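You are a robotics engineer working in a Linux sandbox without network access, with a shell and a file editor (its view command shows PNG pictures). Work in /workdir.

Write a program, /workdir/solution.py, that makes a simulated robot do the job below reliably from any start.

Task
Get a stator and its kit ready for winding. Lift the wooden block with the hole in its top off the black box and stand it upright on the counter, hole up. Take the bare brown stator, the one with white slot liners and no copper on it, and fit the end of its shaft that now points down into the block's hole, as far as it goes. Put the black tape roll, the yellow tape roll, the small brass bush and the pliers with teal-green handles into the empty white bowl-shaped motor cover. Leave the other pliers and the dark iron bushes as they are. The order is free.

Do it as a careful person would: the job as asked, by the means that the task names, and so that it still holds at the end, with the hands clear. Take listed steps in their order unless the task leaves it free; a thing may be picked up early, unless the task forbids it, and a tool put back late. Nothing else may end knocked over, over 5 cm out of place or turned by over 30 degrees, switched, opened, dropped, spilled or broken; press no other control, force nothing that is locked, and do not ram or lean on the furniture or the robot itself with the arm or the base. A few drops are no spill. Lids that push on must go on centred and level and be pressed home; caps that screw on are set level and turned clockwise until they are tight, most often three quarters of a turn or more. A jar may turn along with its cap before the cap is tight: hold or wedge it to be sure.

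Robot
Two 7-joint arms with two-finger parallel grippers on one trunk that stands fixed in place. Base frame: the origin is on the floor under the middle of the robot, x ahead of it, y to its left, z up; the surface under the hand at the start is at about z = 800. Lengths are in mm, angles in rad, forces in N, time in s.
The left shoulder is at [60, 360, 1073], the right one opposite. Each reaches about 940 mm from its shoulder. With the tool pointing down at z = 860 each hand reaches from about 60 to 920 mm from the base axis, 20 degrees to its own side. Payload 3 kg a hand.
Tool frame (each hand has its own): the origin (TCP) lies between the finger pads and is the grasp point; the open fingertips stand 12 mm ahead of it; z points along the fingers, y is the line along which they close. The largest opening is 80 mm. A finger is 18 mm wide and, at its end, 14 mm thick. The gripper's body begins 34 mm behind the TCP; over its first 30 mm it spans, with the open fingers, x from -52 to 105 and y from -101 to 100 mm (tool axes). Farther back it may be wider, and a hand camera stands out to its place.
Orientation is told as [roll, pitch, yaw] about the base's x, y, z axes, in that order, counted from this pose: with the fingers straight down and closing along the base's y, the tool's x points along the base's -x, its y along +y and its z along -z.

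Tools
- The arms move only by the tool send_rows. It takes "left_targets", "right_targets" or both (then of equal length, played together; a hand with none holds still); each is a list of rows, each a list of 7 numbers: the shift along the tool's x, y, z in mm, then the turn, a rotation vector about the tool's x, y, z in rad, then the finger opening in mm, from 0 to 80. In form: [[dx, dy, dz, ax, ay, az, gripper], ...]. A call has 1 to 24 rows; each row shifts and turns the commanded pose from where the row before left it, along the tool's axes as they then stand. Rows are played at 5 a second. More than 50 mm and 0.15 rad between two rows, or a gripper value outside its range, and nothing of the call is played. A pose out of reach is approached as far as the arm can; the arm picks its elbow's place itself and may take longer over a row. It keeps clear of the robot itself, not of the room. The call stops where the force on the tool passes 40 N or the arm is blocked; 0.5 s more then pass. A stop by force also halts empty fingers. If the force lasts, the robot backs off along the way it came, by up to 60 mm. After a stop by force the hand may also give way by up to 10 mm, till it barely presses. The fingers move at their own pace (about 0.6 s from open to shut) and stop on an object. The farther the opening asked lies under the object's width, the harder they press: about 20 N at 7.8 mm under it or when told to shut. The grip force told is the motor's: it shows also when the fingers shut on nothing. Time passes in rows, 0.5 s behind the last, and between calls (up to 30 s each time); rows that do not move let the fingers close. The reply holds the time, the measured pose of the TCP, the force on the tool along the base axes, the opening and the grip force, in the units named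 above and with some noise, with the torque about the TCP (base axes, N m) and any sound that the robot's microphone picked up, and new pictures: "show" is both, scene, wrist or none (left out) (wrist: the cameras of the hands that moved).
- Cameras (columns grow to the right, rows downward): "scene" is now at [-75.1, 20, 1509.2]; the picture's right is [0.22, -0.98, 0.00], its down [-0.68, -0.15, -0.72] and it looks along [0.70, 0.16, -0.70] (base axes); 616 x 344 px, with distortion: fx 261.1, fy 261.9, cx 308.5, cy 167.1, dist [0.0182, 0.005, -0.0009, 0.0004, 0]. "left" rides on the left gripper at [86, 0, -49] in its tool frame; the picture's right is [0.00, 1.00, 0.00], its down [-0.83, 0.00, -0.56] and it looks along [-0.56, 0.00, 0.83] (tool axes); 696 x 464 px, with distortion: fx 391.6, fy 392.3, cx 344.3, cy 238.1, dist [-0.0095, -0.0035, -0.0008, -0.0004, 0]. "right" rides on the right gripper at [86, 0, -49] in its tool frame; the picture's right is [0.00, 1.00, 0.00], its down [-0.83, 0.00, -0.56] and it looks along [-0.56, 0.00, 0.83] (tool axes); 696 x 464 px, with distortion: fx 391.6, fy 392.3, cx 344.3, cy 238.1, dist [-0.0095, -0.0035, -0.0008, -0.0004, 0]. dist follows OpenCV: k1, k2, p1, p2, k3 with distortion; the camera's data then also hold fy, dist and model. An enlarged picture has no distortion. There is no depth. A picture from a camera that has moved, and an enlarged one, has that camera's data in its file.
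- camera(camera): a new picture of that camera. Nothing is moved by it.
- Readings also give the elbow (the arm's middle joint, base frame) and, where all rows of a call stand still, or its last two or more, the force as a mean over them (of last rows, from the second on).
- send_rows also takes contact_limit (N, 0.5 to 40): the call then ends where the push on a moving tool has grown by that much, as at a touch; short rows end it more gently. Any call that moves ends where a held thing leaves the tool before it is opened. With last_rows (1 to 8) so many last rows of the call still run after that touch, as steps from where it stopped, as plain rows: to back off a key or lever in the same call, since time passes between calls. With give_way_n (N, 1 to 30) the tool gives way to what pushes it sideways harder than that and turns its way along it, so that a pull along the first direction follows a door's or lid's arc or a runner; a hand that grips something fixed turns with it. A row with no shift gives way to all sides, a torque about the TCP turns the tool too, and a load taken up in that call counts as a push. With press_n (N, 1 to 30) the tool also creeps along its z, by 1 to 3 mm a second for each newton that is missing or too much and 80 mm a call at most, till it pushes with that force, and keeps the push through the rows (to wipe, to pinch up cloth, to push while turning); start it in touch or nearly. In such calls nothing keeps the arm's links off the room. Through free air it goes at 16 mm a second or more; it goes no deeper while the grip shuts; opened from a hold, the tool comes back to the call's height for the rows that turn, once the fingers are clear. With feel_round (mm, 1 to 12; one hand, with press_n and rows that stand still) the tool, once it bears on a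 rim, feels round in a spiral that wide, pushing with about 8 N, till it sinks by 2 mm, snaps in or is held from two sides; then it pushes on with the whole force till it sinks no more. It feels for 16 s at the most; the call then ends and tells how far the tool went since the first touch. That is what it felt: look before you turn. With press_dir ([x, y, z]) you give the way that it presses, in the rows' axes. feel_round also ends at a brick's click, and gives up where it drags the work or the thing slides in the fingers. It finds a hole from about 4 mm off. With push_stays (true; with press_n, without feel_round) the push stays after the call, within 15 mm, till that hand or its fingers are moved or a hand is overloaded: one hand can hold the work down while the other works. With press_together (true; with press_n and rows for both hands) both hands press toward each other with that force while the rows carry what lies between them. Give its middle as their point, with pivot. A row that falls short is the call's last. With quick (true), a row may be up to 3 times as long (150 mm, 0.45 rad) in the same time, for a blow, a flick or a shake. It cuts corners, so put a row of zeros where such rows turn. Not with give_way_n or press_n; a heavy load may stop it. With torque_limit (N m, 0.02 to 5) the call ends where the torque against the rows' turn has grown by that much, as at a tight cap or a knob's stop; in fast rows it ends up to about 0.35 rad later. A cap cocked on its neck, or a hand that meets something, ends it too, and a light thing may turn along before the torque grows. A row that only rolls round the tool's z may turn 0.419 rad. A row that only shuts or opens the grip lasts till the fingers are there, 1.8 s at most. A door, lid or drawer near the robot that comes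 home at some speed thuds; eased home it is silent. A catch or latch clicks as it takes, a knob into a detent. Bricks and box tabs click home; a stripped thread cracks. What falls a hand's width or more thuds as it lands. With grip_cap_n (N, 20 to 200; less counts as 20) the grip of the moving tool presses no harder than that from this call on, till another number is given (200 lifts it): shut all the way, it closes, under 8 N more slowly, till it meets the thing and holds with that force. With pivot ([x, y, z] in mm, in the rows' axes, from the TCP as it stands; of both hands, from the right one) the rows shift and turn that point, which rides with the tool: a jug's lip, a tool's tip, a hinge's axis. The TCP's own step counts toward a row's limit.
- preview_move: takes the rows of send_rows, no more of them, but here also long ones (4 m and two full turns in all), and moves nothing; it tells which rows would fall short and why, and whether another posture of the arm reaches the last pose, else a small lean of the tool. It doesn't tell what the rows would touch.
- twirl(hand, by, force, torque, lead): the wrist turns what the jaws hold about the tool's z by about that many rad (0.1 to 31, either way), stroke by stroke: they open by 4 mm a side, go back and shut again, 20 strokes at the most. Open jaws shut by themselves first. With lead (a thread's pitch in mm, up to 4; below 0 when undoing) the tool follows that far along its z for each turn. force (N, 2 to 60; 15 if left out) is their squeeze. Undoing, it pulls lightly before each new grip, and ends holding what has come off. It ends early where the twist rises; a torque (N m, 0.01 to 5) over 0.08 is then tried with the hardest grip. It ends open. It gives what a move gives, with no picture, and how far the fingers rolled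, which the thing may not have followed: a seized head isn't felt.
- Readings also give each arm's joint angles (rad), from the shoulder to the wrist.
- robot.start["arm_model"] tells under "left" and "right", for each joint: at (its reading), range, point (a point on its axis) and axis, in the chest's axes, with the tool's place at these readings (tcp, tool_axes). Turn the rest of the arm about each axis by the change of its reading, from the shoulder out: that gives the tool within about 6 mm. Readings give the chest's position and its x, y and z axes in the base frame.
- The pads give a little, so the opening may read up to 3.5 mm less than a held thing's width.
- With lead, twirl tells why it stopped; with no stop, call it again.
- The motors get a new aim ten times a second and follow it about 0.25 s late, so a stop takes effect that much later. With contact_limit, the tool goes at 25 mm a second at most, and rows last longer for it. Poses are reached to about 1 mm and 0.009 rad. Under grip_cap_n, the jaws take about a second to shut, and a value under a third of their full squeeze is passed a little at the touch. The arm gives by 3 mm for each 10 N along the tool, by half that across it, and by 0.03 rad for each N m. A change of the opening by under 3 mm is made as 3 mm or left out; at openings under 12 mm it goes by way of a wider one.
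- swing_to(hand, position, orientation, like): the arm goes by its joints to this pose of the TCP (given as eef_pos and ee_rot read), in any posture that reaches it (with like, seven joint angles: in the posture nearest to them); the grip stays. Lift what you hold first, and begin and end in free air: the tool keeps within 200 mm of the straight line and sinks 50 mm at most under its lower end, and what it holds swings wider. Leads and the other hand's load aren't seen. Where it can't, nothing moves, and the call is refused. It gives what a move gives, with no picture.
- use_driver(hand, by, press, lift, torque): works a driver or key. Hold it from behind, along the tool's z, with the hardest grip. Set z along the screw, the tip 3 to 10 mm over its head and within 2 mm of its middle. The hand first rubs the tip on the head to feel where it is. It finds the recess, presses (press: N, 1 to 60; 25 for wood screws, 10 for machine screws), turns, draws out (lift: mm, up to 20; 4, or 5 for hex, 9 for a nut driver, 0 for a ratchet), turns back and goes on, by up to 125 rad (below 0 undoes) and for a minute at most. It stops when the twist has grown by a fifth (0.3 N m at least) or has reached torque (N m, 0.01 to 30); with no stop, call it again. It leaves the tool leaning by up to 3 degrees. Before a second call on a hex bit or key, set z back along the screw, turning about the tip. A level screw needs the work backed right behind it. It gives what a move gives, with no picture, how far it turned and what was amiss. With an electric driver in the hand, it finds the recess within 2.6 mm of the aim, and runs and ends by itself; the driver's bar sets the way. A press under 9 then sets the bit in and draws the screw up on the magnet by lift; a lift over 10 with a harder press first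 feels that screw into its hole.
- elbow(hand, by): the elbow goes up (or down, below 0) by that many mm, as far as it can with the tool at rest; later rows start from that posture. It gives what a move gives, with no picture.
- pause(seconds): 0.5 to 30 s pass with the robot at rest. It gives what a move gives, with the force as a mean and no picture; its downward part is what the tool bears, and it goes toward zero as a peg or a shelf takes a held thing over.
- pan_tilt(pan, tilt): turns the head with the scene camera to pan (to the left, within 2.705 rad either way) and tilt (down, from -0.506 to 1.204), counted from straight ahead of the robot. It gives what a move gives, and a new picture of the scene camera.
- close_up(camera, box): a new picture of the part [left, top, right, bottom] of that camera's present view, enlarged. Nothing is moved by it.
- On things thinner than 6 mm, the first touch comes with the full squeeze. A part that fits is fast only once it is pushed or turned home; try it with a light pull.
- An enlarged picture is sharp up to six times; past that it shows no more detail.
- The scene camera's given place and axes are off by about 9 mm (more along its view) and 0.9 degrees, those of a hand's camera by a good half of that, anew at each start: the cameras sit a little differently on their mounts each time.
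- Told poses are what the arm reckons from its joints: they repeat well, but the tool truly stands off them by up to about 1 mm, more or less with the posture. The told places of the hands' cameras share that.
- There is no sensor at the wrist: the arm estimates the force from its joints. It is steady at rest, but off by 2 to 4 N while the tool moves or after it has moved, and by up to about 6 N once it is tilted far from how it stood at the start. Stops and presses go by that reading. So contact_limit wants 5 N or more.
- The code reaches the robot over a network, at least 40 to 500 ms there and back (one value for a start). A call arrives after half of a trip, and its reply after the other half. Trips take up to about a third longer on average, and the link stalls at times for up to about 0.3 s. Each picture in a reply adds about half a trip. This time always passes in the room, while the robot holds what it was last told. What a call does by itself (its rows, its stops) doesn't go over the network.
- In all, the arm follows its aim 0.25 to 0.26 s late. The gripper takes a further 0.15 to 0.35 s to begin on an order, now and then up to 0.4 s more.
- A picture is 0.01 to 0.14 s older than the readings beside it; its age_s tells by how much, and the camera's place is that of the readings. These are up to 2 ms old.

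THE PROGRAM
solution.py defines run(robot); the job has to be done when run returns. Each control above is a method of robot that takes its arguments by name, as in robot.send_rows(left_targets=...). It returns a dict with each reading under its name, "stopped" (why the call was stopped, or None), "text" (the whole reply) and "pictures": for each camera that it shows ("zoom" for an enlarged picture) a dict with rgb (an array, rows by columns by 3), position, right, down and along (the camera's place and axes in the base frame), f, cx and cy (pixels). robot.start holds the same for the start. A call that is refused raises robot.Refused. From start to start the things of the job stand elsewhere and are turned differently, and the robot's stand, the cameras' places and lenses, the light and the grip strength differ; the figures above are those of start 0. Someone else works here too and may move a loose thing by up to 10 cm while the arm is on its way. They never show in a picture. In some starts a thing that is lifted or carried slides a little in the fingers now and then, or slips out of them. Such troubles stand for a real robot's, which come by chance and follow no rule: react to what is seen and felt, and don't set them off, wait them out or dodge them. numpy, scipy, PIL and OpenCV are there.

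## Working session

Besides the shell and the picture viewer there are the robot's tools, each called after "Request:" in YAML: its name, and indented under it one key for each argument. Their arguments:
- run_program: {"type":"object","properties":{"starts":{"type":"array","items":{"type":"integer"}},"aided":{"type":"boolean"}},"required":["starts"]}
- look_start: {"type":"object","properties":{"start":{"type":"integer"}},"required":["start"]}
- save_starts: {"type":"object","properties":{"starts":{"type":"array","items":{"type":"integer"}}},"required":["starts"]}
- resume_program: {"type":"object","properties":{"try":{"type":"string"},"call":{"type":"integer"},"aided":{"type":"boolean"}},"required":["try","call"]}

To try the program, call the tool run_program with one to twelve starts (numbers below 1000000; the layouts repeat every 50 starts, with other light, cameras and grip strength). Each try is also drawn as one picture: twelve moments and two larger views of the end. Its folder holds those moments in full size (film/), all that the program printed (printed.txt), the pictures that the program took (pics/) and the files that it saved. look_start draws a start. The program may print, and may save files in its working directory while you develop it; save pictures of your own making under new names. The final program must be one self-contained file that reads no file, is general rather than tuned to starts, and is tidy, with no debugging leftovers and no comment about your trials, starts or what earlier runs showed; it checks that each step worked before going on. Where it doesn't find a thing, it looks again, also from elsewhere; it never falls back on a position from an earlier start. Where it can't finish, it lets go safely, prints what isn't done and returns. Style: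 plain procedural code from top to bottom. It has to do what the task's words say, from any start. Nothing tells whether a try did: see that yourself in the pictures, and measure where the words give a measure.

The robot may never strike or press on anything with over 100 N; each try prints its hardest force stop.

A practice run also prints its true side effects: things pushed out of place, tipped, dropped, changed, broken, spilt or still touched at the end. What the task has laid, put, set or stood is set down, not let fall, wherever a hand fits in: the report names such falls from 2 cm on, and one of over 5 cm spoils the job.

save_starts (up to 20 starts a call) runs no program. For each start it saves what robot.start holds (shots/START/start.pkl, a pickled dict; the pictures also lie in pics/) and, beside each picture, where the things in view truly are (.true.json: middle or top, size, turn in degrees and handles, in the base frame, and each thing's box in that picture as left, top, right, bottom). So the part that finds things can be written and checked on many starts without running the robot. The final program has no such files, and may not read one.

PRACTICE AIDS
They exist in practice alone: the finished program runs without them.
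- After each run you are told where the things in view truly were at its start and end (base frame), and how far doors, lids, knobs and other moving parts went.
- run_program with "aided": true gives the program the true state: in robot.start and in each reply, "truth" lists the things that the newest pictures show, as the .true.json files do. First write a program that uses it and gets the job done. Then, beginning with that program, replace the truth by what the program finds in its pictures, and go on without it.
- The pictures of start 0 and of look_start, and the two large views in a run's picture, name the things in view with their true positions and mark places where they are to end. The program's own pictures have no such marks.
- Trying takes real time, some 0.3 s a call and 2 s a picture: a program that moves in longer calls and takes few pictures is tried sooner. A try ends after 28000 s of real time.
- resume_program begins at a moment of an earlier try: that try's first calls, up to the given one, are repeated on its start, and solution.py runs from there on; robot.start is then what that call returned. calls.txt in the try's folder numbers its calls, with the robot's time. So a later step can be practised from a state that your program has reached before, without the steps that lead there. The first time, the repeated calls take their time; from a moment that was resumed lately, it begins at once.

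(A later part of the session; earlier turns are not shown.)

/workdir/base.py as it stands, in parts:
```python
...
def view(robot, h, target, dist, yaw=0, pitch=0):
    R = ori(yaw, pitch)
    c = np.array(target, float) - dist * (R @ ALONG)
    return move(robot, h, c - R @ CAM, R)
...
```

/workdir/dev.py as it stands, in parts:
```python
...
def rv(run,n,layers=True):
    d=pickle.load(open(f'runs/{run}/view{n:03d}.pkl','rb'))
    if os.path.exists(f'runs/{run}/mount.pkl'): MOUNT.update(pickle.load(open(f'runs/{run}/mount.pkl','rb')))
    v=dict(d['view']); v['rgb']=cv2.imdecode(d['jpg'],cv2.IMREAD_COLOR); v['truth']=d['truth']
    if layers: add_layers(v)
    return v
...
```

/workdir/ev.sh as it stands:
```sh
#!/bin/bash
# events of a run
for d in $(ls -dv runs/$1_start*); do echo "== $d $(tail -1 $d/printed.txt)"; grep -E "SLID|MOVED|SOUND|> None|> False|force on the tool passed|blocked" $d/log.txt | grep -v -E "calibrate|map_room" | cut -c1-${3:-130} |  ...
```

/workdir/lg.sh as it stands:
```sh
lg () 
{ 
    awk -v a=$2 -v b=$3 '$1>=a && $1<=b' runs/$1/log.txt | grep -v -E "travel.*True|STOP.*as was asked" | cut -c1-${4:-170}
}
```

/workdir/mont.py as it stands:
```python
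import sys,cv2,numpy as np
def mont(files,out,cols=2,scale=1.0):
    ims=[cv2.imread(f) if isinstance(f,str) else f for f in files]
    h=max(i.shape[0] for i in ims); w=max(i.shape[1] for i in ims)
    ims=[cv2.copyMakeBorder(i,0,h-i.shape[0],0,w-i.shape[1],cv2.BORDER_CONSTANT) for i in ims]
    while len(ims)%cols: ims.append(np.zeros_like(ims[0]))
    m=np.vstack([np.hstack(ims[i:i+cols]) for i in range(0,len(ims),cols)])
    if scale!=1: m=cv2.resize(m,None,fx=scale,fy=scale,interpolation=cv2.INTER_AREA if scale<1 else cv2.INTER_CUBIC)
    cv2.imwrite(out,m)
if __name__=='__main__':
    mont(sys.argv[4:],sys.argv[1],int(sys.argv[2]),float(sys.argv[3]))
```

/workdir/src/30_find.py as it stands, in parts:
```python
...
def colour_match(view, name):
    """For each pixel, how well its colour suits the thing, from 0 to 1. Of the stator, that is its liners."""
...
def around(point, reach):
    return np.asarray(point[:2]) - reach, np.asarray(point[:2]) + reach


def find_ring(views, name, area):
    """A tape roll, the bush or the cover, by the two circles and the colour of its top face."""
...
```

Request:
run_program:
  starts: [6,8,11,18,19,22,24,25,26,27]
  aided: true

```text
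start 6: the program ran to its end; ended at 314 s after 150 calls; force stops 0; side effects: none; picture: runs/016_start6/film.png
truly, at the start (base frame, mm): wooden stator stand middle [610.0, -230.0, 905.0], turned -90.0 degrees; bare stator middle [392.0, 90.0, 866.0], turned -82.0 degrees; stator stand hole top [610.0, -230.0, 924.0], turned -90.0 degrees; insulating tape roll middle [507.0, 331.0, 809.0], turned -90.0 degrees; spare cover top [640.0, 70.0, 807.0], turned -90.0 degrees; yellow tape roll middle [531.0, 148.0, 809.0], turned 75.0 degrees; brass shaft bush middle [559.0, -55.0, 807.0], turned -91.0 degrees; teal nose pliers middle [450.0, 365.0, 808.0], turned -5.0 degrees; gold fan motor shaft middle [635.0, 302.0, 879.0], turned to 0.0 degrees (shut 0.0, open 360.0); brown fan motor shaft middle [799.0, -135.0, 895.0], turned to 0.0 degrees (shut 0.0, open 360.0); gold fan motor middle [635.0, 302.0, 833.0], turned -70.0 degrees; slate fan motor shaft middle [618.0, 505.0, 920.0], turned to 0.0 degrees (shut 0.0, open 360.0); teal nose pliers handle middle [433.0, 388.0, 816.0], turned to 1.0 degrees (shut 0.0, open 34.0); yellow screwdriver middle [435.0, 273.0, 812.0], turned 85.0 degrees; black ballast box middle [610.0, -230.0, 827.0], turned -90.0 degrees; red nose pliers middle [455.0, 395.0, 805.0], turned -15.0 degrees
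truly, at the end (base frame, mm): wooden stator stand middle [453.0, -229.0, 850.0], turned -90.0 degrees; bare stator middle [454.0, -228.0, 931.0], turned -149.0 degrees; stator stand hole top [453.0, -229.0, 869.0], turned -90.0 degrees; insulating tape roll middle [656.0, 83.0, 827.0], turned -124.0 degrees; spare cover top [637.0, 69.0, 807.0], turned -89.0 degrees; yellow tape roll middle [607.0, 61.0, 823.0], turned -58.0 degrees; brass shaft bush middle [610.0, 95.0, 820.0], turned -1.0 degrees; teal nose pliers middle [619.0, 79.0, 850.0], turned -73.0 degrees; bottle cap middle [447.0, 647.0, 1093.0], turned -30.0 degrees; water bottle middle [447.0, 647.0, 949.0], turned -30.0 degrees; slate fan motor shaft middle [618.0, 505.0, 920.0], turned to 0.0 degrees (shut 0.0, open 360.0); red nose pliers handle middle [446.0, 419.0, 805.0], turned to 2.0 degrees (shut 0.0, open 34.0); red nose pliers middle [455.0, 395.0, 805.0], turned -15.0 degrees; pink combination pliers middle [428.0, 506.0, 807.0], turned -19.0 degrees; pink combination pliers handle middle [417.0, 539.0, 807.0], turned to 5.0 degrees (shut 0.0, open 34.0); gold fan motor shaft middle [635.0, 302.0, 879.0], turned to 0.0 degrees (shut 0.0, open 360.0)
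truly, parts that move: gold fan motor shaft turns from 0 (shut) to 360 (open) degrees: 0 at the start, 0 to 0 on the way, 0 at the end; brown fan motor shaft turns from 0 (shut) to 360 (open) degrees: 0 at the start, 0 to 0 on the way, 0 at the end; slate fan motor shaft turns from 0 (shut) to 360 (open) degrees: 0 at the start, 0 to 0 on the way, 0 at the end; teal nose pliers handle turns from 0 (shut) to 34 (open) degrees: 1 at the start, 0.1 to 1.1 on the way, 0.9 at the end; red nose pliers handle turns from 0 (shut) to 34 (open) degrees: 2 at the start, 2 to 2 on the way, 2 at the end; pink combination pliers handle turns from 0 (shut) to 34 (open) degrees: 5 at the start, 5 to 5 on the way, 5 at the end; capacitor drawer slides from 0 (shut) to 300 (open) mm: 0 at the start, 0 to 0 on the way, 0 at the end; bearing drawer slides from 0 (shut) to 300 (open) mm: 0 at the start, 0 to 0 on the way, 0 at the end
All done.

start 8: the program ran to its end; ended at 382 s after 187 calls; force stops 0; side effects: none; picture: runs/016_start8/film.png
truly, at the start (base frame, mm): wooden stator stand middle [810.0, -230.0, 905.0], turned -90.0 degrees; bare stator middle [592.0, 90.0, 866.0], turned -82.0 degrees; stator stand hole top [810.0, -230.0, 924.0], turned -90.0 degrees; insulating tape roll middle [707.0, 331.0, 809.0], turned -90.0 degrees; spare cover top [840.0, 70.0, 807.0], turned -90.0 degrees; yellow tape roll middle [690.0, 210.0, 809.0], turned -90.0 degrees; brass shaft bush middle [636.0, -68.0, 807.0], turned 81.0 degrees; teal nose pliers middle [650.0, 365.0, 808.0], turned -5.0 degrees; yellow screwdriver middle [635.0, 273.0, 812.0], turned 85.0 degrees; teal nose pliers handle middle [633.0, 388.0, 816.0], turned to 1.0 degrees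 (shut 0.0, open 34.0); red nose pliers middle [655.0, 395.0, 805.0], turned -15.0 degrees; gold fan motor shaft middle [835.0, 302.0, 879.0], turned to 0.0 degrees (shut 0.0, open 360.0); red nose pliers handle middle [646.0, 419.0, 805.0], turned to 2.0 degrees (shut 0.0, open 34.0); bottle cap middle [647.0, 647.0, 1093.0], turned -30.0 degrees; gold fan motor middle [835.0, 302.0, 833.0], turned -70.0 degrees; pink combination pliers middle [628.0, 506.0, 807.0], turned -19.0 degrees
truly, at the end (base frame, mm): wooden stator stand middle [640.0, -145.0, 850.0], turned -173.0 degrees; bare stator middle [642.0, -144.0, 931.0], turned -119.0 degrees; insulating tape roll middle [823.0, 92.0, 831.0], turned -39.0 degrees; yellow tape roll middle [864.0, 93.0, 823.0], turned -116.0 degrees; brass shaft bush middle [870.0, 58.0, 820.0], turned -57.0 degrees; teal nose pliers middle [848.0, 61.0, 861.0], turned 116.0 degrees; bottle cap middle [647.0, 647.0, 1093.0], turned -30.0 degrees
truly, parts that move: teal nose pliers handle turns from 0 (shut) to 34 (open) degrees: 1 at the start, 0 to 1 on the way, -0 at the end; gold fan motor shaft turns from 0 (shut) to 360 (open) degrees: 0 at the start, 0 to 0 on the way, 0 at the end; red nose pliers handle turns from 0 (shut) to 34 (open) degrees: 2 at the start, 2 to 2 on the way, 2 at the end; brown fan motor shaft turns from 0 (shut) to 360 (open) degrees: 0 at the start, 0 to 0 on the way, 0 at the end; slate fan motor shaft turns from 0 (shut) to 360 (open) degrees: 0 at the start, 0 to 0 on the way, 0 at the end; capacitor drawer slides from 0 (shut) to 300 (open) mm: 0 at the start, 0 to 0 on the way, 0 at the end; bearing drawer slides from 0 (shut) to 300 (open) mm: 0 at the start, 0 to 0 on the way, 0 at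 the end; tool drawer slides from 0 (shut) to 300 (open) mm: 0 at the start, 0 to 0 on the way, 0 at the end
The yellow tape slipped out of the fingers.
The block slipped out of the fingers.
All done.

start 11: the program ran to its end; ended at 295 s after 154 calls; force stops 0; side effects: none; picture: runs/016_start11/film.png
truly, at the start (base frame, mm): wooden stator stand middle [560.0, -230.0, 905.0], turned -90.0 degrees; bare stator middle [342.0, 90.0, 866.0], turned -82.0 degrees; stator stand hole top [560.0, -230.0, 924.0], turned -90.0 degrees; insulating tape roll middle [457.0, 331.0, 809.0], turned -90.0 degrees; spare cover top [590.0, 70.0, 807.0], turned -90.0 degrees; yellow tape roll middle [476.0, 79.0, 809.0], turned 153.0 degrees; brass shaft bush middle [485.0, -82.0, 807.0], turned -117.0 degrees; teal nose pliers middle [400.0, 365.0, 808.0], turned -5.0 degrees; gold fan motor shaft middle [585.0, 302.0, 879.0], turned to 0.0 degrees (shut 0.0, open 360.0); wound stator middle [756.0, 151.0, 879.0], turned -80.0 degrees; gold fan motor middle [585.0, 302.0, 833.0], turned -70.0 degrees; black ballast box middle [560.0, -230.0, 827.0], turned -90.0 degrees; brown fan motor shaft middle [749.0, -135.0, 895.0], turned to 0.0 degrees (shut 0.0, open 360.0); slate fan motor shaft middle [568.0, 505.0, 920.0], turned to 0.0 degrees (shut 0.0, open 360.0); spare motor cover middle [590.0, 70.0, 833.0], turned -90.0 degrees; threading wire middle [643.0, 179.0, 805.0], turned -90.0 degrees
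truly, at the end (base frame, mm): wooden stator stand middle [403.0, -228.0, 850.0], turned -90.0 degrees; bare stator middle [402.0, -229.0, 931.0], turned -178.0 degrees; stator stand hole top [403.0, -228.0, 869.0], turned -90.0 degrees; insulating tape roll middle [610.0, 81.0, 825.0], turned -127.0 degrees; spare cover top [591.0, 71.0, 807.0], turned -90.0 degrees; yellow tape roll middle [562.0, 62.0, 823.0], turned 171.0 degrees; brass shaft bush middle [562.0, 94.0, 823.0], turned -46.0 degrees; teal nose pliers middle [576.0, 81.0, 854.0], turned -70.0 degrees; bottle cap middle [397.0, 647.0, 1093.0], turned -30.0 degrees; slate fan motor shaft middle [568.0, 505.0, 920.0], turned to 0.0 degrees (shut 0.0, open 360.0); water bottle middle [397.0, 647.0, 949.0], turned -30.0 degrees; gold fan motor shaft middle [585.0, 302.0, 879.0], turned to 0.0 degrees (shut 0.0, open 360.0); red nose pliers handle middle [396.0, 419.0, 805.0], turned to 2.0 degrees (shut 0.0, open 34.0); red nose pliers middle [405.0, 395.0, 805.0], turned -15.0 degrees; pink combination pliers middle [378.0, 506.0, 807.0], turned -19.0 degrees; pink combination pliers handle middle [367.0, 539.0, 807.0], turned to 5.0 degrees (shut 0.0, open 34.0)
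truly, parts that move: gold fan motor shaft turns from 0 (shut) to 360 (open) degrees: 0 at the start, 0 to 0 on the way, 0 at the end; brown fan motor shaft turns from 0 (shut) to 360 (open) degrees: 0 at the start, 0 to 0 on the way, 0 at the end; slate fan motor shaft turns from 0 (shut) to 360 (open) degrees: 0 at the start, 0 to 0 on the way, 0 at the end; teal nose pliers handle turns from 0 (shut) to 34 (open) degrees: 1 at the start, 0.7 to 1.9 on the way, 1.9 at the end; red nose pliers handle turns from 0 (shut) to 34 (open) degrees: 2 at the start, 2 to 2 on the way, 2 at the end; capacitor drawer slides from 0 (shut) to 300 (open) mm: 0 at the start, 0 to 0 on the way, 0 at the end; bearing drawer slides from 0 (shut) to 300 (open) mm: 0 at the start, 0 to 0 on the way, 0 at the end; tool drawer slides from 0 (shut) to 300 (open) mm: 0 at the start, 0 to 0 on the way, 0 at the end
All done.

start 18: the program ran to its end; ended at 312 s after 151 calls; force stops 0; side effects: none; picture: runs/016_start18/film.png
truly, at the start (base frame, mm): wooden stator stand middle [560.0, -230.0, 905.0], turned -90.0 degrees; bare stator middle [342.0, 90.0, 866.0], turned -82.0 degrees; stator stand hole top [560.0, -230.0, 924.0], turned -90.0 degrees; insulating tape roll middle [457.0, 331.0, 809.0], turned -90.0 degrees; spare cover top [590.0, 70.0, 807.0], turned -90.0 degrees; yellow tape roll middle [440.0, 210.0, 809.0], turned -90.0 degrees; brass shaft bush middle [461.0, 98.0, 807.0], turned 130.0 degrees; teal nose pliers middle [400.0, 365.0, 808.0], turned -5.0 degrees; gold fan motor shaft middle [585.0, 302.0, 879.0], turned to 0.0 degrees (shut 0.0, open 360.0); brown fan motor shaft middle [749.0, -135.0, 895.0], turned to 0.0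 degrees (shut 0.0, open 360.0); black ballast box middle [560.0, -230.0, 827.0], turned -90.0 degrees; slate fan motor shaft middle [568.0, 505.0, 920.0], turned to 0.0 degrees (shut 0.0, open 360.0); bottle cap middle [397.0, 647.0, 1093.0], turned -30.0 degrees; spare motor cover middle [590.0, 70.0, 833.0], turned -90.0 degrees; gold fan motor middle [585.0, 302.0, 833.0], turned -70.0 degrees; brown fan motor middle [749.0, -135.0, 842.0], turned -90.0 degrees
truly, at the end (base frame, mm): wooden stator stand middle [404.0, -226.0, 850.0], turned -90.0 degrees; bare stator middle [405.0, -226.0, 931.0], turned -179.0 degrees; stator stand hole top [404.0, -226.0, 869.0], turned -90.0 degrees; insulating tape roll middle [606.0, 87.0, 827.0], turned -104.0 degrees; spare cover top [589.0, 71.0, 807.0], turned -93.0 degrees; yellow tape roll middle [566.0, 50.0, 823.0], turned -120.0 degrees; brass shaft bush middle [563.0, 94.0, 820.0], turned 49.0 degrees; teal nose pliers middle [573.0, 83.0, 850.0], turned -74.0 degrees; bottle cap middle [397.0, 647.0, 1093.0], turned -30.0 degrees; slate fan motor shaft middle [568.0, 505.0, 920.0], turned to 0.0 degrees (shut 0.0, open 360.0); water bottle middle [397.0, 647.0, 949.0], turned -30.0 degrees; gold fan motor shaft middle [585.0, 302.0, 879.0], turned to 0.0 degrees (shut 0.0, open 360.0); red nose pliers handle middle [396.0, 419.0, 805.0], turned to 2.0 degrees (shut 0.0, open 34.0); red nose pliers middle [405.0, 395.0, 805.0], turned -15.0 degrees; pink combination pliers middle [378.0, 506.0, 807.0], turned -19.0 degrees; pink combination pliers handle middle [367.0, 539.0, 807.0], turned to 5.0 degrees (shut 0.0, open 34.0)
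truly, parts that move: gold fan motor shaft turns from 0 (shut) to 360 (open) degrees: 0 at the start, 0 to 0 on the way, 0 at the end; brown fan motor shaft turns from 0 (shut) to 360 (open) degrees: 0 at the start, 0 to 0 on the way, 0 at the end; slate fan motor shaft turns from 0 (shut) to 360 (open) degrees: 0 at the start, 0 to 0 on the way, 0 at the end; teal nose pliers handle turns from 0 (shut) to 34 (open) degrees: 1 at the start, 0.2 to 2.3 on the way, 2.3 at the end; red nose pliers handle turns from 0 (shut) to 34 (open) degrees: 2 at the start, 2 to 2 on the way, 2 at the end; capacitor drawer slides from 0 (shut) to 300 (open) mm: 0 at the start, 0 to 0 on the way, 0 at the end; bearing drawer slides from 0 (shut) to 300 (open) mm: 0 at the start, 0 to 0 on the way, 0 at the end; tool drawer slides from 0 (shut) to 300 (open) mm: 0 at the start, 0 to 0 on the way, 0 at the end
All done.

start 19: the program ran to its end; ended at 342 s after 176 calls; force stops 0; side effects: none; picture: runs/016_start19/film.png
truly, at the start (base frame, mm): wooden stator stand middle [660.0, -230.0, 905.0], turned -90.0 degrees; bare stator middle [442.0, 91.0, 866.0], turned -82.0 degrees; stator stand hole top [660.0, -230.0, 924.0], turned -90.0 degrees; insulating tape roll middle [557.0, 331.0, 809.0], turned -90.0 degrees; spare cover top [690.0, 70.0, 807.0], turned -90.0 degrees; yellow tape roll middle [540.0, 210.0, 809.0], turned -90.0 degrees; brass shaft bush middle [605.0, -47.0, 807.0], turned -153.0 degrees; teal nose pliers middle [500.0, 365.0, 808.0], turned -5.0 degrees; black ballast box middle [660.0, -230.0, 827.0], turned -90.0 degrees; brown fan motor shaft middle [849.0, -135.0, 895.0], turned to 0.0 degrees (shut 0.0, open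 360.0); bottle cap middle [497.0, 647.0, 1093.0], turned -30.0 degrees; yellow screwdriver middle [485.0, 273.0, 812.0], turned 85.0 degrees; gold fan motor shaft middle [685.0, 302.0, 879.0], turned to 0.0 degrees (shut 0.0, open 360.0); teal nose pliers handle middle [483.0, 388.0, 816.0], turned to 1.0 degrees (shut 0.0, open 34.0); red nose pliers middle [505.0, 395.0, 805.0], turned -15.0 degrees; slate fan motor shaft middle [668.0, 505.0, 920.0], turned to 0.0 degrees (shut 0.0, open 360.0)
truly, at the end (base frame, mm): wooden stator stand middle [502.0, -229.0, 850.0], turned -90.0 degrees; bare stator middle [504.0, -228.0, 931.0], turned -163.0 degrees; insulating tape roll middle [667.0, 84.0, 828.0], turned -15.0 degrees; spare cover top [690.0, 70.0, 807.0], turned -90.0 degrees; yellow tape roll middle [705.0, 43.0, 823.0], turned -42.0 degrees; brass shaft bush middle [663.0, 39.0, 820.0], turned -35.0 degrees; teal nose pliers middle [689.0, 52.0, 850.0], turned 49.0 degrees; bottle cap middle [497.0, 647.0, 1093.0], turned -30.0 degrees; water bottle middle [497.0, 647.0, 949.0], turned -30.0 degrees; slate fan motor shaft middle [668.0, 505.0, 920.0], turned to 0.0 degrees (shut 0.0, open 360.0); pink combination pliers middle [478.0, 506.0, 807.0], turned -19.0 degrees; red nose pliers middle [505.0, 395.0, 805.0], turned -15.0 degrees; red nose pliers handle middle [496.0, 419.0, 805.0], turned to 2.0 degrees (shut 0.0, open 34.0)
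truly, parts that move: brown fan motor shaft turns from 0 (shut) to 360 (open) degrees: 0 at the start, 0 to 0 on the way, 0 at the end; gold fan motor shaft turns from 0 (shut) to 360 (open) degrees: 0 at the start, 0 to 0 on the way, -0 at the end; teal nose pliers handle turns from 0 (shut) to 34 (open) degrees: 1 at the start, 0.1 to 1.1 on the way, 1 at the end; slate fan motor shaft turns from 0 (shut) to 360 (open) degrees: 0 at the start, 0 to 0 on the way, 0 at the end; red nose pliers handle turns from 0 (shut) to 34 (open) degrees: 2 at the start, 2 to 2 on the way, 2 at the end; capacitor drawer slides from 0 (shut) to 300 (open) mm: 0 at the start, 0 to 0 on the way, 0 at the end; bearing drawer slides from 0 (shut) to 300 (open) mm: 0 at the start, 0 to 0 on the way, 0 at the end; pink combination pliers handle turns from 0 (shut) to 34 (open) degrees: 5 at the start, 5 to 5 on the way, 5 at the end
The stator slipped out of the fingers.
All done.

start 22: the program ran to its end; ended at 400 s after 230 calls; force stops 1, the hardest at 40 N; side effects: none; picture: runs/016_start22/film.png
truly, at the start (base frame, mm): wooden stator stand middle [660.0, -230.0, 905.0], turned -90.0 degrees; bare stator middle [442.0, 90.0, 866.0], turned -82.0 degrees; stator stand hole top [660.0, -230.0, 924.0], turned -90.0 degrees; insulating tape roll middle [557.0, 331.0, 809.0], turned -90.0 degrees; spare cover top [690.0, 70.0, 807.0], turned -90.0 degrees; yellow tape roll middle [540.0, 210.0, 809.0], turned -90.0 degrees; brass shaft bush middle [506.0, -101.0, 807.0], turned -51.0 degrees; teal nose pliers middle [500.0, 365.0, 808.0], turned -5.0 degrees; brown fan motor shaft middle [849.0, -135.0, 895.0], turned to 0.0 degrees (shut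 0.0, open 360.0); black ballast box middle [660.0, -230.0, 827.0], turned -90.0 degrees; brown fan motor middle [849.0, -135.0, 842.0], turned -90.0 degrees; bottle cap middle [497.0, 647.0, 1093.0], turned -30.0 degrees; gold fan motor shaft middle [685.0, 302.0, 879.0], turned to 0.0 degrees (shut 0.0, open 360.0); spare motor cover middle [690.0, 70.0, 833.0], turned -90.0 degrees; slate fan motor shaft middle [668.0, 505.0, 920.0], turned to 0.0 degrees (shut 0.0, open 360.0); teal nose pliers handle middle [483.0, 388.0, 816.0], turned to 1.0 degrees (shut 0.0, open 34.0)
truly, at the end (base frame, mm): wooden stator stand middle [500.0, -226.0, 850.0], turned -90.0 degrees; bare stator middle [501.0, -226.0, 931.0], turned -149.0 degrees; insulating tape roll middle [672.0, 82.0, 826.0], turned -29.0 degrees; spare cover top [691.0, 69.0, 807.0], turned -90.0 degrees; yellow tape roll middle [707.0, 43.0, 823.0], turned -149.0 degrees; brass shaft bush middle [667.0, 31.0, 820.0], turned 29.0 degrees; teal nose pliers middle [693.0, 44.0, 851.0], turned 40.0 degrees; bottle cap middle [497.0, 647.0, 1093.0], turned -30.0 degrees; water bottle middle [497.0, 647.0, 949.0], turned -30.0 degrees; slate fan motor shaft middle [668.0, 505.0, 920.0], turned to 0.0 degrees (shut 0.0, open 360.0); pink combination pliers middle [478.0, 506.0, 807.0], turned -19.0 degrees; red nose pliers middle [505.0, 396.0, 805.0], turned -17.0 degrees; red nose pliers handle middle [497.0, 419.0, 805.0], turned to 0.4 degrees (shut 0.0, open 34.0)
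truly, parts that move: brown fan motor shaft turns from 0 (shut) to 360 (open) degrees: 0 at the start, 0 to 0 on the way, 0 at the end; gold fan motor shaft turns from 0 (shut) to 360 (open) degrees: 0 at the start, 0 to 0 on the way, 0 at the end; slate fan motor shaft turns from 0 (shut) to 360 (open) degrees: 0 at the start, 0 to 0 on the way, 0 at the end; teal nose pliers handle turns from 0 (shut) to 34 (open) degrees: 1 at the start, -0 to 2.7 on the way, 2.7 at the end; red nose pliers handle turns from 0 (shut) to 34 (open) degrees: 2 at the start, 0.4 to 2 on the way, 0.4 at the end; capacitor drawer slides from 0 (shut) to 300 (open) mm: 0 at the start, 0 to 0 on the way, 0 at the end; bearing drawer slides from 0 (shut) to 300 (open) mm: 0 at the start, 0 to 0 on the way, 0 at the end; tool drawer slides from 0 (shut) to 300 (open) mm: 0 at the start, 0 to 0 on the way, 0 at the end
The bush slipped out of the fingers.
The block slipped out of the fingers.
The pliers slipped out of the fingers.
The pliers slipped out of the fingers.
All done.

start 24: the program ran to its end; ended at 297 s after 161 calls; force stops 0; side effects: none; picture: runs/016_start24/film.png
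truly, at the start (base frame, mm): wooden stator stand middle [610.0, -230.0, 905.0], turned -90.0 degrees; bare stator middle [392.0, 90.0, 866.0], turned -82.0 degrees; stator stand hole top [610.0, -230.0, 924.0], turned -90.0 degrees; insulating tape roll middle [507.0, 331.0, 809.0], turned -90.0 degrees; spare cover top [640.0, 70.0, 807.0], turned -90.0 degrees; yellow tape roll middle [490.0, 210.0, 809.0], turned -90.0 degrees; brass shaft bush middle [531.0, 34.0, 807.0], turned -119.0 degrees; teal nose pliers middle [450.0, 365.0, 808.0], turned -5.0 degrees; gold fan motor shaft middle [635.0, 302.0, 879.0], turned to 0.0 degrees (shut 0.0, open 360.0); black ballast box middle [610.0, -230.0, 827.0], turned -90.0 degrees; slate fan motor shaft middle [618.0, 505.0, 920.0], turned to 0.0 degrees (shut 0.0, open 360.0); gold fan motor middle [635.0, 302.0, 833.0], turned -70.0 degrees; bottle cap middle [447.0, 647.0, 1093.0], turned -30.0 degrees; brown fan motor shaft middle [799.0, -135.0, 895.0], turned to 0.0 degrees (shut 0.0, open 360.0); wound stator middle [806.0, 151.0, 879.0], turned -80.0 degrees; teal nose pliers handle middle [433.0, 388.0, 816.0], turned to 1.0 degrees (shut 0.0, open 34.0)
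truly, at the end (base frame, mm): wooden stator stand middle [452.0, -228.0, 850.0], turned -90.0 degrees; bare stator middle [452.0, -229.0, 931.0], turned -148.0 degrees; stator stand hole top [452.0, -228.0, 869.0], turned -90.0 degrees; insulating tape roll middle [618.0, 77.0, 827.0], turned -5.0 degrees; spare cover top [641.0, 69.0, 807.0], turned -93.0 degrees; yellow tape roll middle [660.0, 44.0, 823.0], turned -19.0 degrees; brass shaft bush middle [629.0, 33.0, 820.0], turned -79.0 degrees; teal nose pliers middle [632.0, 48.0, 850.0], turned 27.0 degrees; bottle cap middle [447.0, 647.0, 1093.0], turned -30.0 degrees; water bottle middle [447.0, 647.0, 949.0], turned -30.0 degrees; slate fan motor shaft middle [618.0, 505.0, 920.0], turned to 0.0 degrees (shut 0.0, open 360.0); red nose pliers handle middle [446.0, 419.0, 805.0], turned to 2.0 degrees (shut 0.0, open 34.0); red nose pliers middle [455.0, 395.0, 805.0], turned -15.0 degrees; pink combination pliers middle [428.0, 506.0, 807.0], turned -19.0 degrees; pink combination pliers handle middle [417.0, 539.0, 807.0], turned to 5.0 degrees (shut 0.0, open 34.0); gold fan motor shaft middle [635.0, 302.0, 879.0], turned to 0.0 degrees (shut 0.0, open 360.0)
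truly, parts that move: gold fan motor shaft turns from 0 (shut) to 360 (open) degrees: 0 at the start, 0 to 0 on the way, 0 at the end; slate fan motor shaft turns from 0 (shut) to 360 (open) degrees: 0 at the start, 0 to 0 on the way, 0 at the end; brown fan motor shaft turns from 0 (shut) to 360 (open) degrees: 0 at the start, 0 to 0 on the way, 0 at the end; teal nose pliers handle turns from 0 (shut) to 34 (open) degrees: 1 at the start, 0 to 1.1 on the way, 1.1 at the end; red nose pliers handle turns from 0 (shut) to 34 (open) degrees: 2 at the start, 2 to 2 on the way, 2 at the end; pink combination pliers handle turns from 0 (shut) to 34 (open) degrees: 5 at the start, 5 to 5 on the way, 5 at the end; capacitor drawer slides from 0 (shut) to 300 (open) mm: 0 at the start, 0 to 0 on the way, 0 at the end; bearing drawer slides from 0 (shut) to 300 (open) mm: 0 at the start, 0 to 0 on the way, 0 at the end
All done.

start 25: the program ran to its end; ended at 301 s after 162 calls; force stops 0; side effects: none; picture: runs/016_start25/film.png
truly, at the start (base frame, mm): wooden stator stand middle [610.0, -230.0, 905.0], turned -90.0 degrees; bare stator middle [392.0, 90.0, 866.0], turned -82.0 degrees; stator stand hole top [610.0, -230.0, 924.0], turned -90.0 degrees; insulating tape roll middle [507.0, 331.0, 809.0], turned -90.0 degrees; spare cover top [640.0, 70.0, 807.0], turned -90.0 degrees; yellow tape roll middle [511.0, 8.0, 809.0], turned -90.0 degrees; brass shaft bush middle [551.0, -51.0, 807.0], turned -41.0 degrees; teal nose pliers middle [450.0, 365.0, 808.0], turned -5.0 degrees; gold fan motor shaft middle [635.0, 302.0, 879.0], turned to 0.0 degrees (shut 0.0, open 360.0); slate fan motor shaft middle [618.0, 505.0, 920.0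], turned to 0.0 degrees (shut 0.0, open 360.0); black ballast box middle [610.0, -230.0, 827.0], turned -90.0 degrees; gold fan motor middle [635.0, 302.0, 833.0], turned -70.0 degrees; bottle cap middle [447.0, 647.0, 1093.0], turned -30.0 degrees; wound stator middle [806.0, 151.0, 879.0], turned -80.0 degrees; wound stator middle [802.0, 342.0, 879.0], turned -80.0 degrees; brown fan motor shaft middle [799.0, -135.0, 895.0], turned to 0.0 degrees (shut 0.0, open 360.0)
truly, at the end (base frame, mm): wooden stator stand middle [450.0, -227.0, 850.0], turned -90.0 degrees; bare stator middle [451.0, -227.0, 931.0], turned -149.0 degrees; stator stand hole top [450.0, -227.0, 869.0], turned -90.0 degrees; insulating tape roll middle [658.0, 82.0, 827.0], turned -47.0 degrees; spare cover top [636.0, 71.0, 807.0], turned -94.0 degrees; yellow tape roll middle [606.0, 62.0, 823.0], turned -77.0 degrees; brass shaft bush middle [615.0, 98.0, 819.0], turned 27.0 degrees; teal nose pliers middle [624.0, 86.0, 850.0], turned -93.0 degrees; bottle cap middle [447.0, 647.0, 1093.0], turned -30.0 degrees; water bottle middle [447.0, 647.0, 949.0], turned -30.0 degrees; slate fan motor shaft middle [618.0, 505.0, 920.0], turned to 0.0 degrees (shut 0.0, open 360.0); red nose pliers handle middle [446.0, 419.0, 805.0], turned to 2.0 degrees (shut 0.0, open 34.0); red nose pliers middle [455.0, 395.0, 805.0], turned -15.0 degrees; pink combination pliers middle [428.0, 506.0, 807.0], turned -19.0 degrees; pink combination pliers handle middle [417.0, 539.0, 807.0], turned to 5.0 degrees (shut 0.0, open 34.0); gold fan motor shaft middle [635.0, 302.0, 879.0], turned to 0.0 degrees (shut 0.0, open 360.0)
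truly, parts that move: gold fan motor shaft turns from 0 (shut) to 360 (open) degrees: 0 at the start, 0 to 0 on the way, 0 at the end; slate fan motor shaft turns from 0 (shut) to 360 (open) degrees: 0 at the start, 0 to 0 on the way, 0 at the end; brown fan motor shaft turns from 0 (shut) to 360 (open) degrees: 0 at the start, 0 to 0 on the way, 0 at the end; teal nose pliers handle turns from 0 (shut) to 34 (open) degrees: 1 at the start, -0 to 1.7 on the way, 1.7 at the end; red nose pliers handle turns from 0 (shut) to 34 (open) degrees: 2 at the start, 2 to 2 on the way, 2 at the end; pink combination pliers handle turns from 0 (shut) to 34 (open) degrees: 5 at the start, 5 to 5 on the way, 5 at the end; capacitor drawer slides from 0 (shut) to 300 (open) mm: 0 at the start, 0 to 0 on the way, 0 at the end; tool drawer slides from 0 (shut) to 300 (open) mm: 0 at the start, 0 to 0 on the way, 0 at the end
All done.

start 26: the program ran to its end; ended at 292 s after 154 calls; force stops 0; side effects: none; picture: runs/016_start26/film.png
truly, at the start (base frame, mm): wooden stator stand middle [660.0, -230.0, 905.0], turned -90.0 degrees; bare stator middle [442.0, 90.0, 866.0], turned -82.0 degrees; stator stand hole top [660.0, -230.0, 924.0], turned -90.0 degrees; insulating tape roll middle [557.0, 331.0, 809.0], turned -90.0 degrees; spare cover top [690.0, 70.0, 807.0], turned -90.0 degrees; yellow tape roll middle [572.0, 25.0, 809.0], turned 110.0 degrees; brass shaft bush middle [585.0, 156.0, 807.0], turned 179.0 degrees; teal nose pliers middle [500.0, 365.0, 808.0], turned -5.0 degrees; gold fan motor shaft middle [685.0, 302.0, 879.0], turned to 0.0 degrees (shut 0.0, open 360.0); slate fan motor shaft middle [668.0, 505.0, 920.0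], turned to 0.0 degrees (shut 0.0, open 360.0); gold fan motor middle [685.0, 302.0, 833.0], turned -70.0 degrees; teal nose pliers handle middle [483.0, 388.0, 816.0], turned to 1.0 degrees (shut 0.0, open 34.0); wound stator middle [856.0, 151.0, 879.0], turned -80.0 degrees; red nose pliers middle [505.0, 395.0, 805.0], turned -15.0 degrees; threading wire middle [743.0, 179.0, 805.0], turned -90.0 degrees; wound stator middle [852.0, 342.0, 879.0], turned -80.0 degrees
truly, at the end (base frame, mm): wooden stator stand middle [500.0, -169.0, 850.0], turned -90.0 degrees; bare stator middle [501.0, -169.0, 931.0], turned -147.0 degrees; insulating tape roll middle [667.0, 79.0, 827.0], turned -18.0 degrees; spare cover top [690.0, 67.0, 807.0], turned -92.0 degrees; yellow tape roll middle [710.0, 44.0, 823.0], turned -113.0 degrees; brass shaft bush middle [666.0, 32.0, 820.0], turned 105.0 degrees; teal nose pliers middle [690.0, 46.0, 851.0], turned 46.0 degrees; bottle cap middle [497.0, 647.0, 1093.0], turned -30.0 degrees; water bottle middle [497.0, 647.0, 949.0], turned -30.0 degrees; slate fan motor shaft middle [668.0, 505.0, 920.0], turned to 0.0 degrees (shut 0.0, open 360.0); pink combination pliers middle [478.0, 506.0, 807.0], turned -19.0 degrees; red nose pliers middle [505.0, 395.0, 805.0], turned -15.0 degrees; red nose pliers handle middle [496.0, 419.0, 805.0], turned to 2.0 degrees (shut 0.0, open 34.0)
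truly, parts that move: gold fan motor shaft turns from 0 (shut) to 360 (open) degrees: 0 at the start, 0 to 0 on the way, 0 at the end; slate fan motor shaft turns from 0 (shut) to 360 (open) degrees: 0 at the start, 0 to 0 on the way, 0 at the end; teal nose pliers handle turns from 0 (shut) to 34 (open) degrees: 1 at the start, -0 to 1.7 on the way, 1.7 at the end; brown fan motor shaft turns from 0 (shut) to 360 (open) degrees: 0 at the start, 0 to 0 on the way, 0 at the end; red nose pliers handle turns from 0 (shut) to 34 (open) degrees: 2 at the start, 2 to 2 on the way, 2 at the end; capacitor drawer slides from 0 (shut) to 300 (open) mm: 0 at the start, 0 to 0 on the way, 0 at the end; tool drawer slides from 0 (shut) to 300 (open) mm: 0 at the start, 0 to 0 on the way, 0 at the end; bearing drawer slides from 0 (shut) to 300 (open) mm: 0 at the start, 0 to 0 on the way, 0 at the end
All done.

start 27: the program ran to its end; ended at 298 s after 155 calls; force stops 0; side effects: none; picture: runs/016_start27/film.png
truly, at the start (base frame, mm): wooden stator stand middle [610.0, -230.0, 905.0], turned -90.0 degrees; bare stator middle [392.0, 90.0, 866.0], turned -82.0 degrees; stator stand hole top [610.0, -230.0, 924.0], turned -90.0 degrees; insulating tape roll middle [507.0, 331.0, 809.0], turned -90.0 degrees; spare cover top [640.0, 70.0, 807.0], turned -90.0 degrees; yellow tape roll middle [490.0, 210.0, 809.0], turned -90.0 degrees; brass shaft bush middle [516.0, 70.0, 807.0], turned -45.0 degrees; teal nose pliers middle [450.0, 365.0, 808.0], turned -5.0 degrees; gold fan motor shaft middle [635.0, 302.0, 879.0], turned to 0.0 degrees (shut 0.0, open 360.0); slate fan motor shaft middle [618.0, 505.0, 920.0], turned to 0.0 degrees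 (shut 0.0, open 360.0); gold fan motor middle [635.0, 302.0, 833.0], turned -70.0 degrees; black ballast box middle [610.0, -230.0, 827.0], turned -90.0 degrees; teal nose pliers handle middle [433.0, 388.0, 816.0], turned to 1.0 degrees (shut 0.0, open 34.0); red nose pliers middle [455.0, 395.0, 805.0], turned -15.0 degrees; yellow screwdriver middle [435.0, 273.0, 812.0], turned 85.0 degrees; bottle cap middle [447.0, 647.0, 1093.0], turned -30.0 degrees
truly, at the end (base frame, mm): wooden stator stand middle [452.0, -228.0, 850.0], turned -90.0 degrees; bare stator middle [453.0, -227.0, 931.0], turned -149.0 degrees; stator stand hole top [452.0, -228.0, 869.0], turned -90.0 degrees; insulating tape roll middle [619.0, 87.0, 828.0], turned 16.0 degrees; spare cover top [637.0, 67.0, 807.0], turned -95.0 degrees; yellow tape roll middle [638.0, 35.0, 823.0], turned -54.0 degrees; brass shaft bush middle [607.0, 43.0, 823.0], turned 44.0 degrees; teal nose pliers middle [629.0, 47.0, 850.0], turned 27.0 degrees; bottle cap middle [447.0, 647.0, 1093.0], turned -30.0 degrees; water bottle middle [447.0, 647.0, 949.0], turned -30.0 degrees; slate fan motor shaft middle [618.0, 505.0, 920.0], turned to 0.0 degrees (shut 0.0, open 360.0); red nose pliers handle middle [446.0, 419.0, 805.0], turned to 2.0 degrees (shut 0.0, open 34.0); red nose pliers middle [455.0, 395.0, 805.0], turned -15.0 degrees; pink combination pliers middle [428.0, 506.0, 807.0], turned -19.0 degrees; pink combination pliers handle middle [417.0, 539.0, 807.0], turned to 5.0 degrees (shut 0.0, open 34.0); gold fan motor shaft middle [635.0, 302.0, 879.0], turned to 0.0 degrees (shut 0.0, open 360.0)
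truly, parts that move: gold fan motor shaft turns from 0 (shut) to 360 (open) degrees: 0 at the start, 0 to 0 on the way, 0 at the end; slate fan motor shaft turns from 0 (shut) to 360 (open) degrees: 0 at the start, 0 to 0 on the way, 0 at the end; teal nose pliers handle turns from 0 (shut) to 34 (open) degrees: 1 at the start, -0 to 1.4 on the way, 1.4 at the end; brown fan motor shaft turns from 0 (shut) to 360 (open) degrees: 0 at the start, 0 to 0 on the way, 0 at the end; red nose pliers handle turns from 0 (shut) to 34 (open) degrees: 2 at the start, 2 to 2 on the way, 2 at the end; pink combination pliers handle turns from 0 (shut) to 34 (open) degrees: 5 at the start, 5 to 5 on the way, 5 at the end; capacitor drawer slides from 0 (shut) to 300 (open) mm: 0 at the start, 0 to 0 on the way, 0 at the end; bearing drawer slides from 0 (shut) to 300 (open) mm: 0 at the start, 0 to 0 on the way, 0 at the end
All done.
```

```bash
cd /workdir && sed -i 's/| grep -v -E "calibrate|map_room"/| grep -v -E "calibrate|map_room|MOVED.*,8[123][0-9].0\\] \\[.*,8[23][0-9].0\\]"/' ev.sh && ./ev.sh 016 10 140
```

```text
== runs/016_start6 All done.
98   SLID yellow tape roll [-0.58,0.01,5.4] [-0.55,-0.11,13.4] -51.0 0 [618.0,72.0,909.0]
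280   SLID teal nose pliers [-49.7,8.3,4.8] [-49.3,8.0,-0.03] -71.0 37 [620.0,80.0,853.0]
== runs/016_start8 All done.
92   SLID yellow tape roll [-0.80,0.23,5.5] [9.7,1.29,66.7] -84.0 0 [691.0,211.0,809.0]
93 travel [left,[[795.9,103.4,923.0],rpy[0.00,0.00,-0.87]]] -> False [690.0,211.3,876.4] F[1.10,-0.70,0.30] gap 0.0
97 put_away [yellow tape] -> False 
171   SLID insulating tape roll [0.11,21.0,5.9] [1.17,22.4,7.7] -31.0 24 [828.0,89.0,841.0]
246   SLID wooden stator stand [-0.22,-35.8,40.2] [-8.7,-41.4,93.0] -173.0 0 [640.0,-145.0,850.0]
248 travel [right,[[624.5,-99.6,912.1],rpy[-0.00,-0.01,0.00]]] -> False [628.6,-103.8,941.3] F[-1.40,-0.80,-1.20] gap 0.0
253 stand_block [] -> False 
332   SLID teal nose pliers [46.8,-7.6,4.1] [45.2,-8.5,-4.0] 111.0 34 [851.0,64.0,872.0]
334   SLID teal nose pliers [45.2,-8.5,-4.0] [44.1,-9.1,-6.8] 111.0 31 [851.0,64.0,871.0]
344 find [[view44],cover] -> None TRUE [839.0, 73.0, 807.0] -91.0 None
== runs/016_start11 All done.
257   SLID teal nose pliers [-48.8,9.5,-1.42] [-45.8,8.1,-13.4] -69.0 32 [574.0,78.0,853.0]
== runs/016_start18 All done.
272   SLID teal nose pliers [-47.2,9.5,-0.95] [-46.4,8.1,-6.9] -71.0 32 [574.0,85.0,854.0]
== runs/016_start19 All done.
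220   SLID bare stator [-0.13,0.22,45.3] [-7.6,0.68,49.1] -84.0 5 [442.0,135.0,873.0]
221   SLID bare stator [-7.6,0.68,49.1] [-49.8,15.1,89.1] -85.0 31 [431.0,173.0,866.0]
222 travel [right,[[479.4,-84.5,1055.6],rpy[0.00,0.00,0.44]]] -> False [443.6,122.3,954.4] F[2.80,1.50,0.40] gap 0.0
226 seat_stator [] -> False 
250 travel [right,[[410.4,261.5,1016.1],rpy[0.03,0.54,1.84]]] -> False [409.5,176.6,1051.0] F[-0.20,0.80,1.60] gap 80.0
310   SLID teal nose pliers [-49.5,8.8,4.7] [-49.1,8.3,-2.82] 50.0 37 [690.0,52.0,860.0]
313   SLID teal nose pliers [-49.1,8.3,-2.82] [-48.0,7.9,-5.3] 50.0 35 [689.0,51.0,851.0]
== runs/016_start22 All done.
148   SLID brass shaft bush [-1.04,-0.06,7.3] [-27.7,-29.5,39.4] -64.0 0 [506.0,-100.0,807.0]
149 travel [left,[[682.9,48.6,923.0],rpy[0.00,0.00,-1.92]]] -> False [537.1,-74.6,846.2] F[0.60,0.40,-0.30] gap 0.0
153 put_away [bush] -> False 
211   SLID wooden stator stand [-1.44,-35.4,40.6] [-1.01,-36.3,116.5] -90.0 0 [659.0,-231.0,905.0]
212 travel [right,[[463.8,-227.6,912.5],rpy[-0.00,0.00,1.57]]] -> False [622.7,-231.9,1021.5] F[-2.20,-1.80,0.50] gap 0.0
215 stand_block [] -> False 
295   SLID teal nose pliers [-47.2,9.0,3.62] [-41.3,11.9,61.9] -5.0 17 [498.0,362.0,807.0]
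296 travel [left,[[683.2,44.7,923.0],rpy[0.00,0.00,0.93]]] -> False [455.8,352.9,868.7] F[-1.20,2.10,-0.80] gap 0.0
299 put_away [pliers] -> False 
329   SLID teal nose pliers [-48.2,9.4,4.6] [-37.8,13.1,82.2] -1.0 0 [494.0,356.0,806.0]
== runs/016_start24 All done.
146   MOVED brass shaft bush [531.0,34.0,807.0] [536.0,33.0,807.0] -112.0 0 
205   SLID bare stator [1.10,-0.16,46.7] [-1.53,-0.30,46.5] -83.0 2 [391.0,126.0,873.0]
261 find [[view37],cover] -> None TRUE [641.0, 69.0, 807.0] -93.0 None
== runs/016_start25 All done.
112   MOVED insulating tape roll [507.0,331.0,809.0] [464.0,319.0,809.0] -89.0 0 
112   MOVED insulating tape roll [464.0,319.0,809.0] [453.0,316.0,809.0] -88.0 0 
113   MOVED insulating tape roll [453.0,316.0,809.0] [448.0,315.0,809.0] -88.0 0 
113 take [black tape] -> None 
113 put_away [black tape] -> False 
172   MOVED brass shaft bush [551.0,-51.0,807.0] [554.0,-47.0,807.0] -53.0 0 
271   SLID teal nose pliers [-48.9,8.8,3.18] [-48.2,8.7,0.68] -90.0 33 [626.0,89.0,851.0]
== runs/016_start26 All done.
262   SLID teal nose pliers [-48.8,7.8,3.43] [-47.8,7.7,0.26] 49.0 33 [688.0,45.0,853.0]
== runs/016_start27 All done.
92 find [[view16],cover] -> None TRUE [640.0, 70.0, 807.0] -90.0 None
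130   SLID insulating tape roll [0.63,22.4,5.9] [1.13,22.3,13.0] -15.0 0 [614.0,103.0,1020.0]
267   SLID teal nose pliers [-48.2,9.0,4.9] [-48.4,7.9,1.89] 30.0 33 [626.0,47.0,853.0]
```

```bash
cd /workdir && source lg.sh; lg 016_start19 222 272 170; cat > t10.py <<'P'
exec(open('dev.py').read())
import re
fs=[]
for d in sorted(glob.glob('runs/01[256]_start*')):
    run=d.split('/')[1]
    for l in open(d+'/log.txt'):
        m=re.search(r'find \[\[view(\d+)\],cover\] -> (None|\{score=([\d.]+))',l)
        if m and (m.group(2)=='None' or float(m.group(3))<0.21):
            v=rv(run,int(m.group(1))); T=[t for t in v['truth'] if t['name']=='spare cover']
            if not T: continue
            r=find_ring([v],'cover',around(np.array(T[0]['top']),110)); print(run,m.group(1),round(r['score'],2),r['at'][:2]-T[0]['top'][:2])
            im=np.hstack([v['rgb'][...,::-1],np.repeat((255*colour_match(v,'cover')).astype(np.uint8)[...,None],3,2)]); f=f'v/_c{len(fs)}.png'; cv2.imwrite(f,im); fs.append(f)
mont(fs[:8],'v/s.png',2,0.5)
P
python3 t10.py
```

```text
222 set_fingers [right,0] -> 0.00 [443.6,122.3,954.4] F[2.80,1.50,0.40] gap 0.0
222   STOP right stopped in row 5 (right hand): the held thing left the tool; the commanded pose is now the [443.6,122.3,954.4] [2.8, 1.5, 0.4]
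222 travel [right,[[479.4,-84.5,1055.6],rpy[0.00,0.00,0.44]]] -> False [443.6,122.3,954.4] F[2.80,1.50,0.40] gap 0.0
224   FREE bare stator [431.0,173.0,866.0] -86.0 31
224 set_fingers [right,50] -> 50.5 [443.6,122.2,954.4] F[2.70,1.50,0.50] gap 50.5
226 seat_stator [] -> False 
240 find [[view31,view33],stator] -> {score=0.26 at=[431.2,167.6,857.4] axis=[-0.11,0.51,0.86]} TRUE [431.0, 173.0, 866.0] -86.0 31
240 plan_grasp [stator] -> [0.00,right,1.83,0.00,0] 
250 travel [right,[[410.4,261.5,1016.1],rpy[0.03,0.54,1.84]]] -> False [409.5,176.6,1051.0] F[-0.20,0.80,1.60] gap 80.0
250 find_again [view34,stator] -> {score=0.28 at=[433.2,168.5,857.6] axis=[-0.11,0.51,0.86]} TRUE [431.0, 173.0, 866.0] -86.0 31
252 find_again [view35,stator] -> {score=0.28 at=[433.1,168.2,858.8] axis=[-0.11,0.51,0.86]} TRUE [431.0, 173.0, 866.0] -86.0 31
257 feel_to [right,[[426.4,196.2,905.6],rpy[0.03,0.54,1.84]],7] -> 0.36 [426.3,196.2,905.3] F[0.20,-0.30,2.10] gap 49.9
259 set_fingers [right,0] -> 14.9 [426.1,196.3,905.4] F[0.20,-0.10,2.20] gap 14.9
259 take [stator] -> right 
267 find [[view36],block] -> {score=0.39 at=[503.6,-227.9,900.0] yaw=1.57} TRUE [502.0, -229.0, 850.0] -90.0 0
267 upright_stator [view36,[478.2,-85.5,999.0]] -> {score=0.29 at=[478.4,-85.0,998.3] axis=[0.00,0.00,1.00]} TRUE [478.0, -85.0, 1008.0] -163.0 0
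012_start1 16 0.17 [-3.5 -1.5]
012_start1 21 0.2 [-1.5  1.5]
012_start21 20 0.19 [-2.  -2.5]
012_start3 36 0.1 [-5.5  7. ]
012_start7 56 0.01 [-105.5   85. ]
015_start14 16 0.19 [0.  0.5]
015_start8 25 0.2 [-1.5  1. ]
016_start22 56 0.19 [-1.5 -1. ]
016_start24 37 0.11 [2. 0.]
016_start27 16 0.15 [-1.5 -1.5]
016_start27 21 0.19 [-1.  -1.5]
016_start8 44 0.14 [-1.  4.]
```

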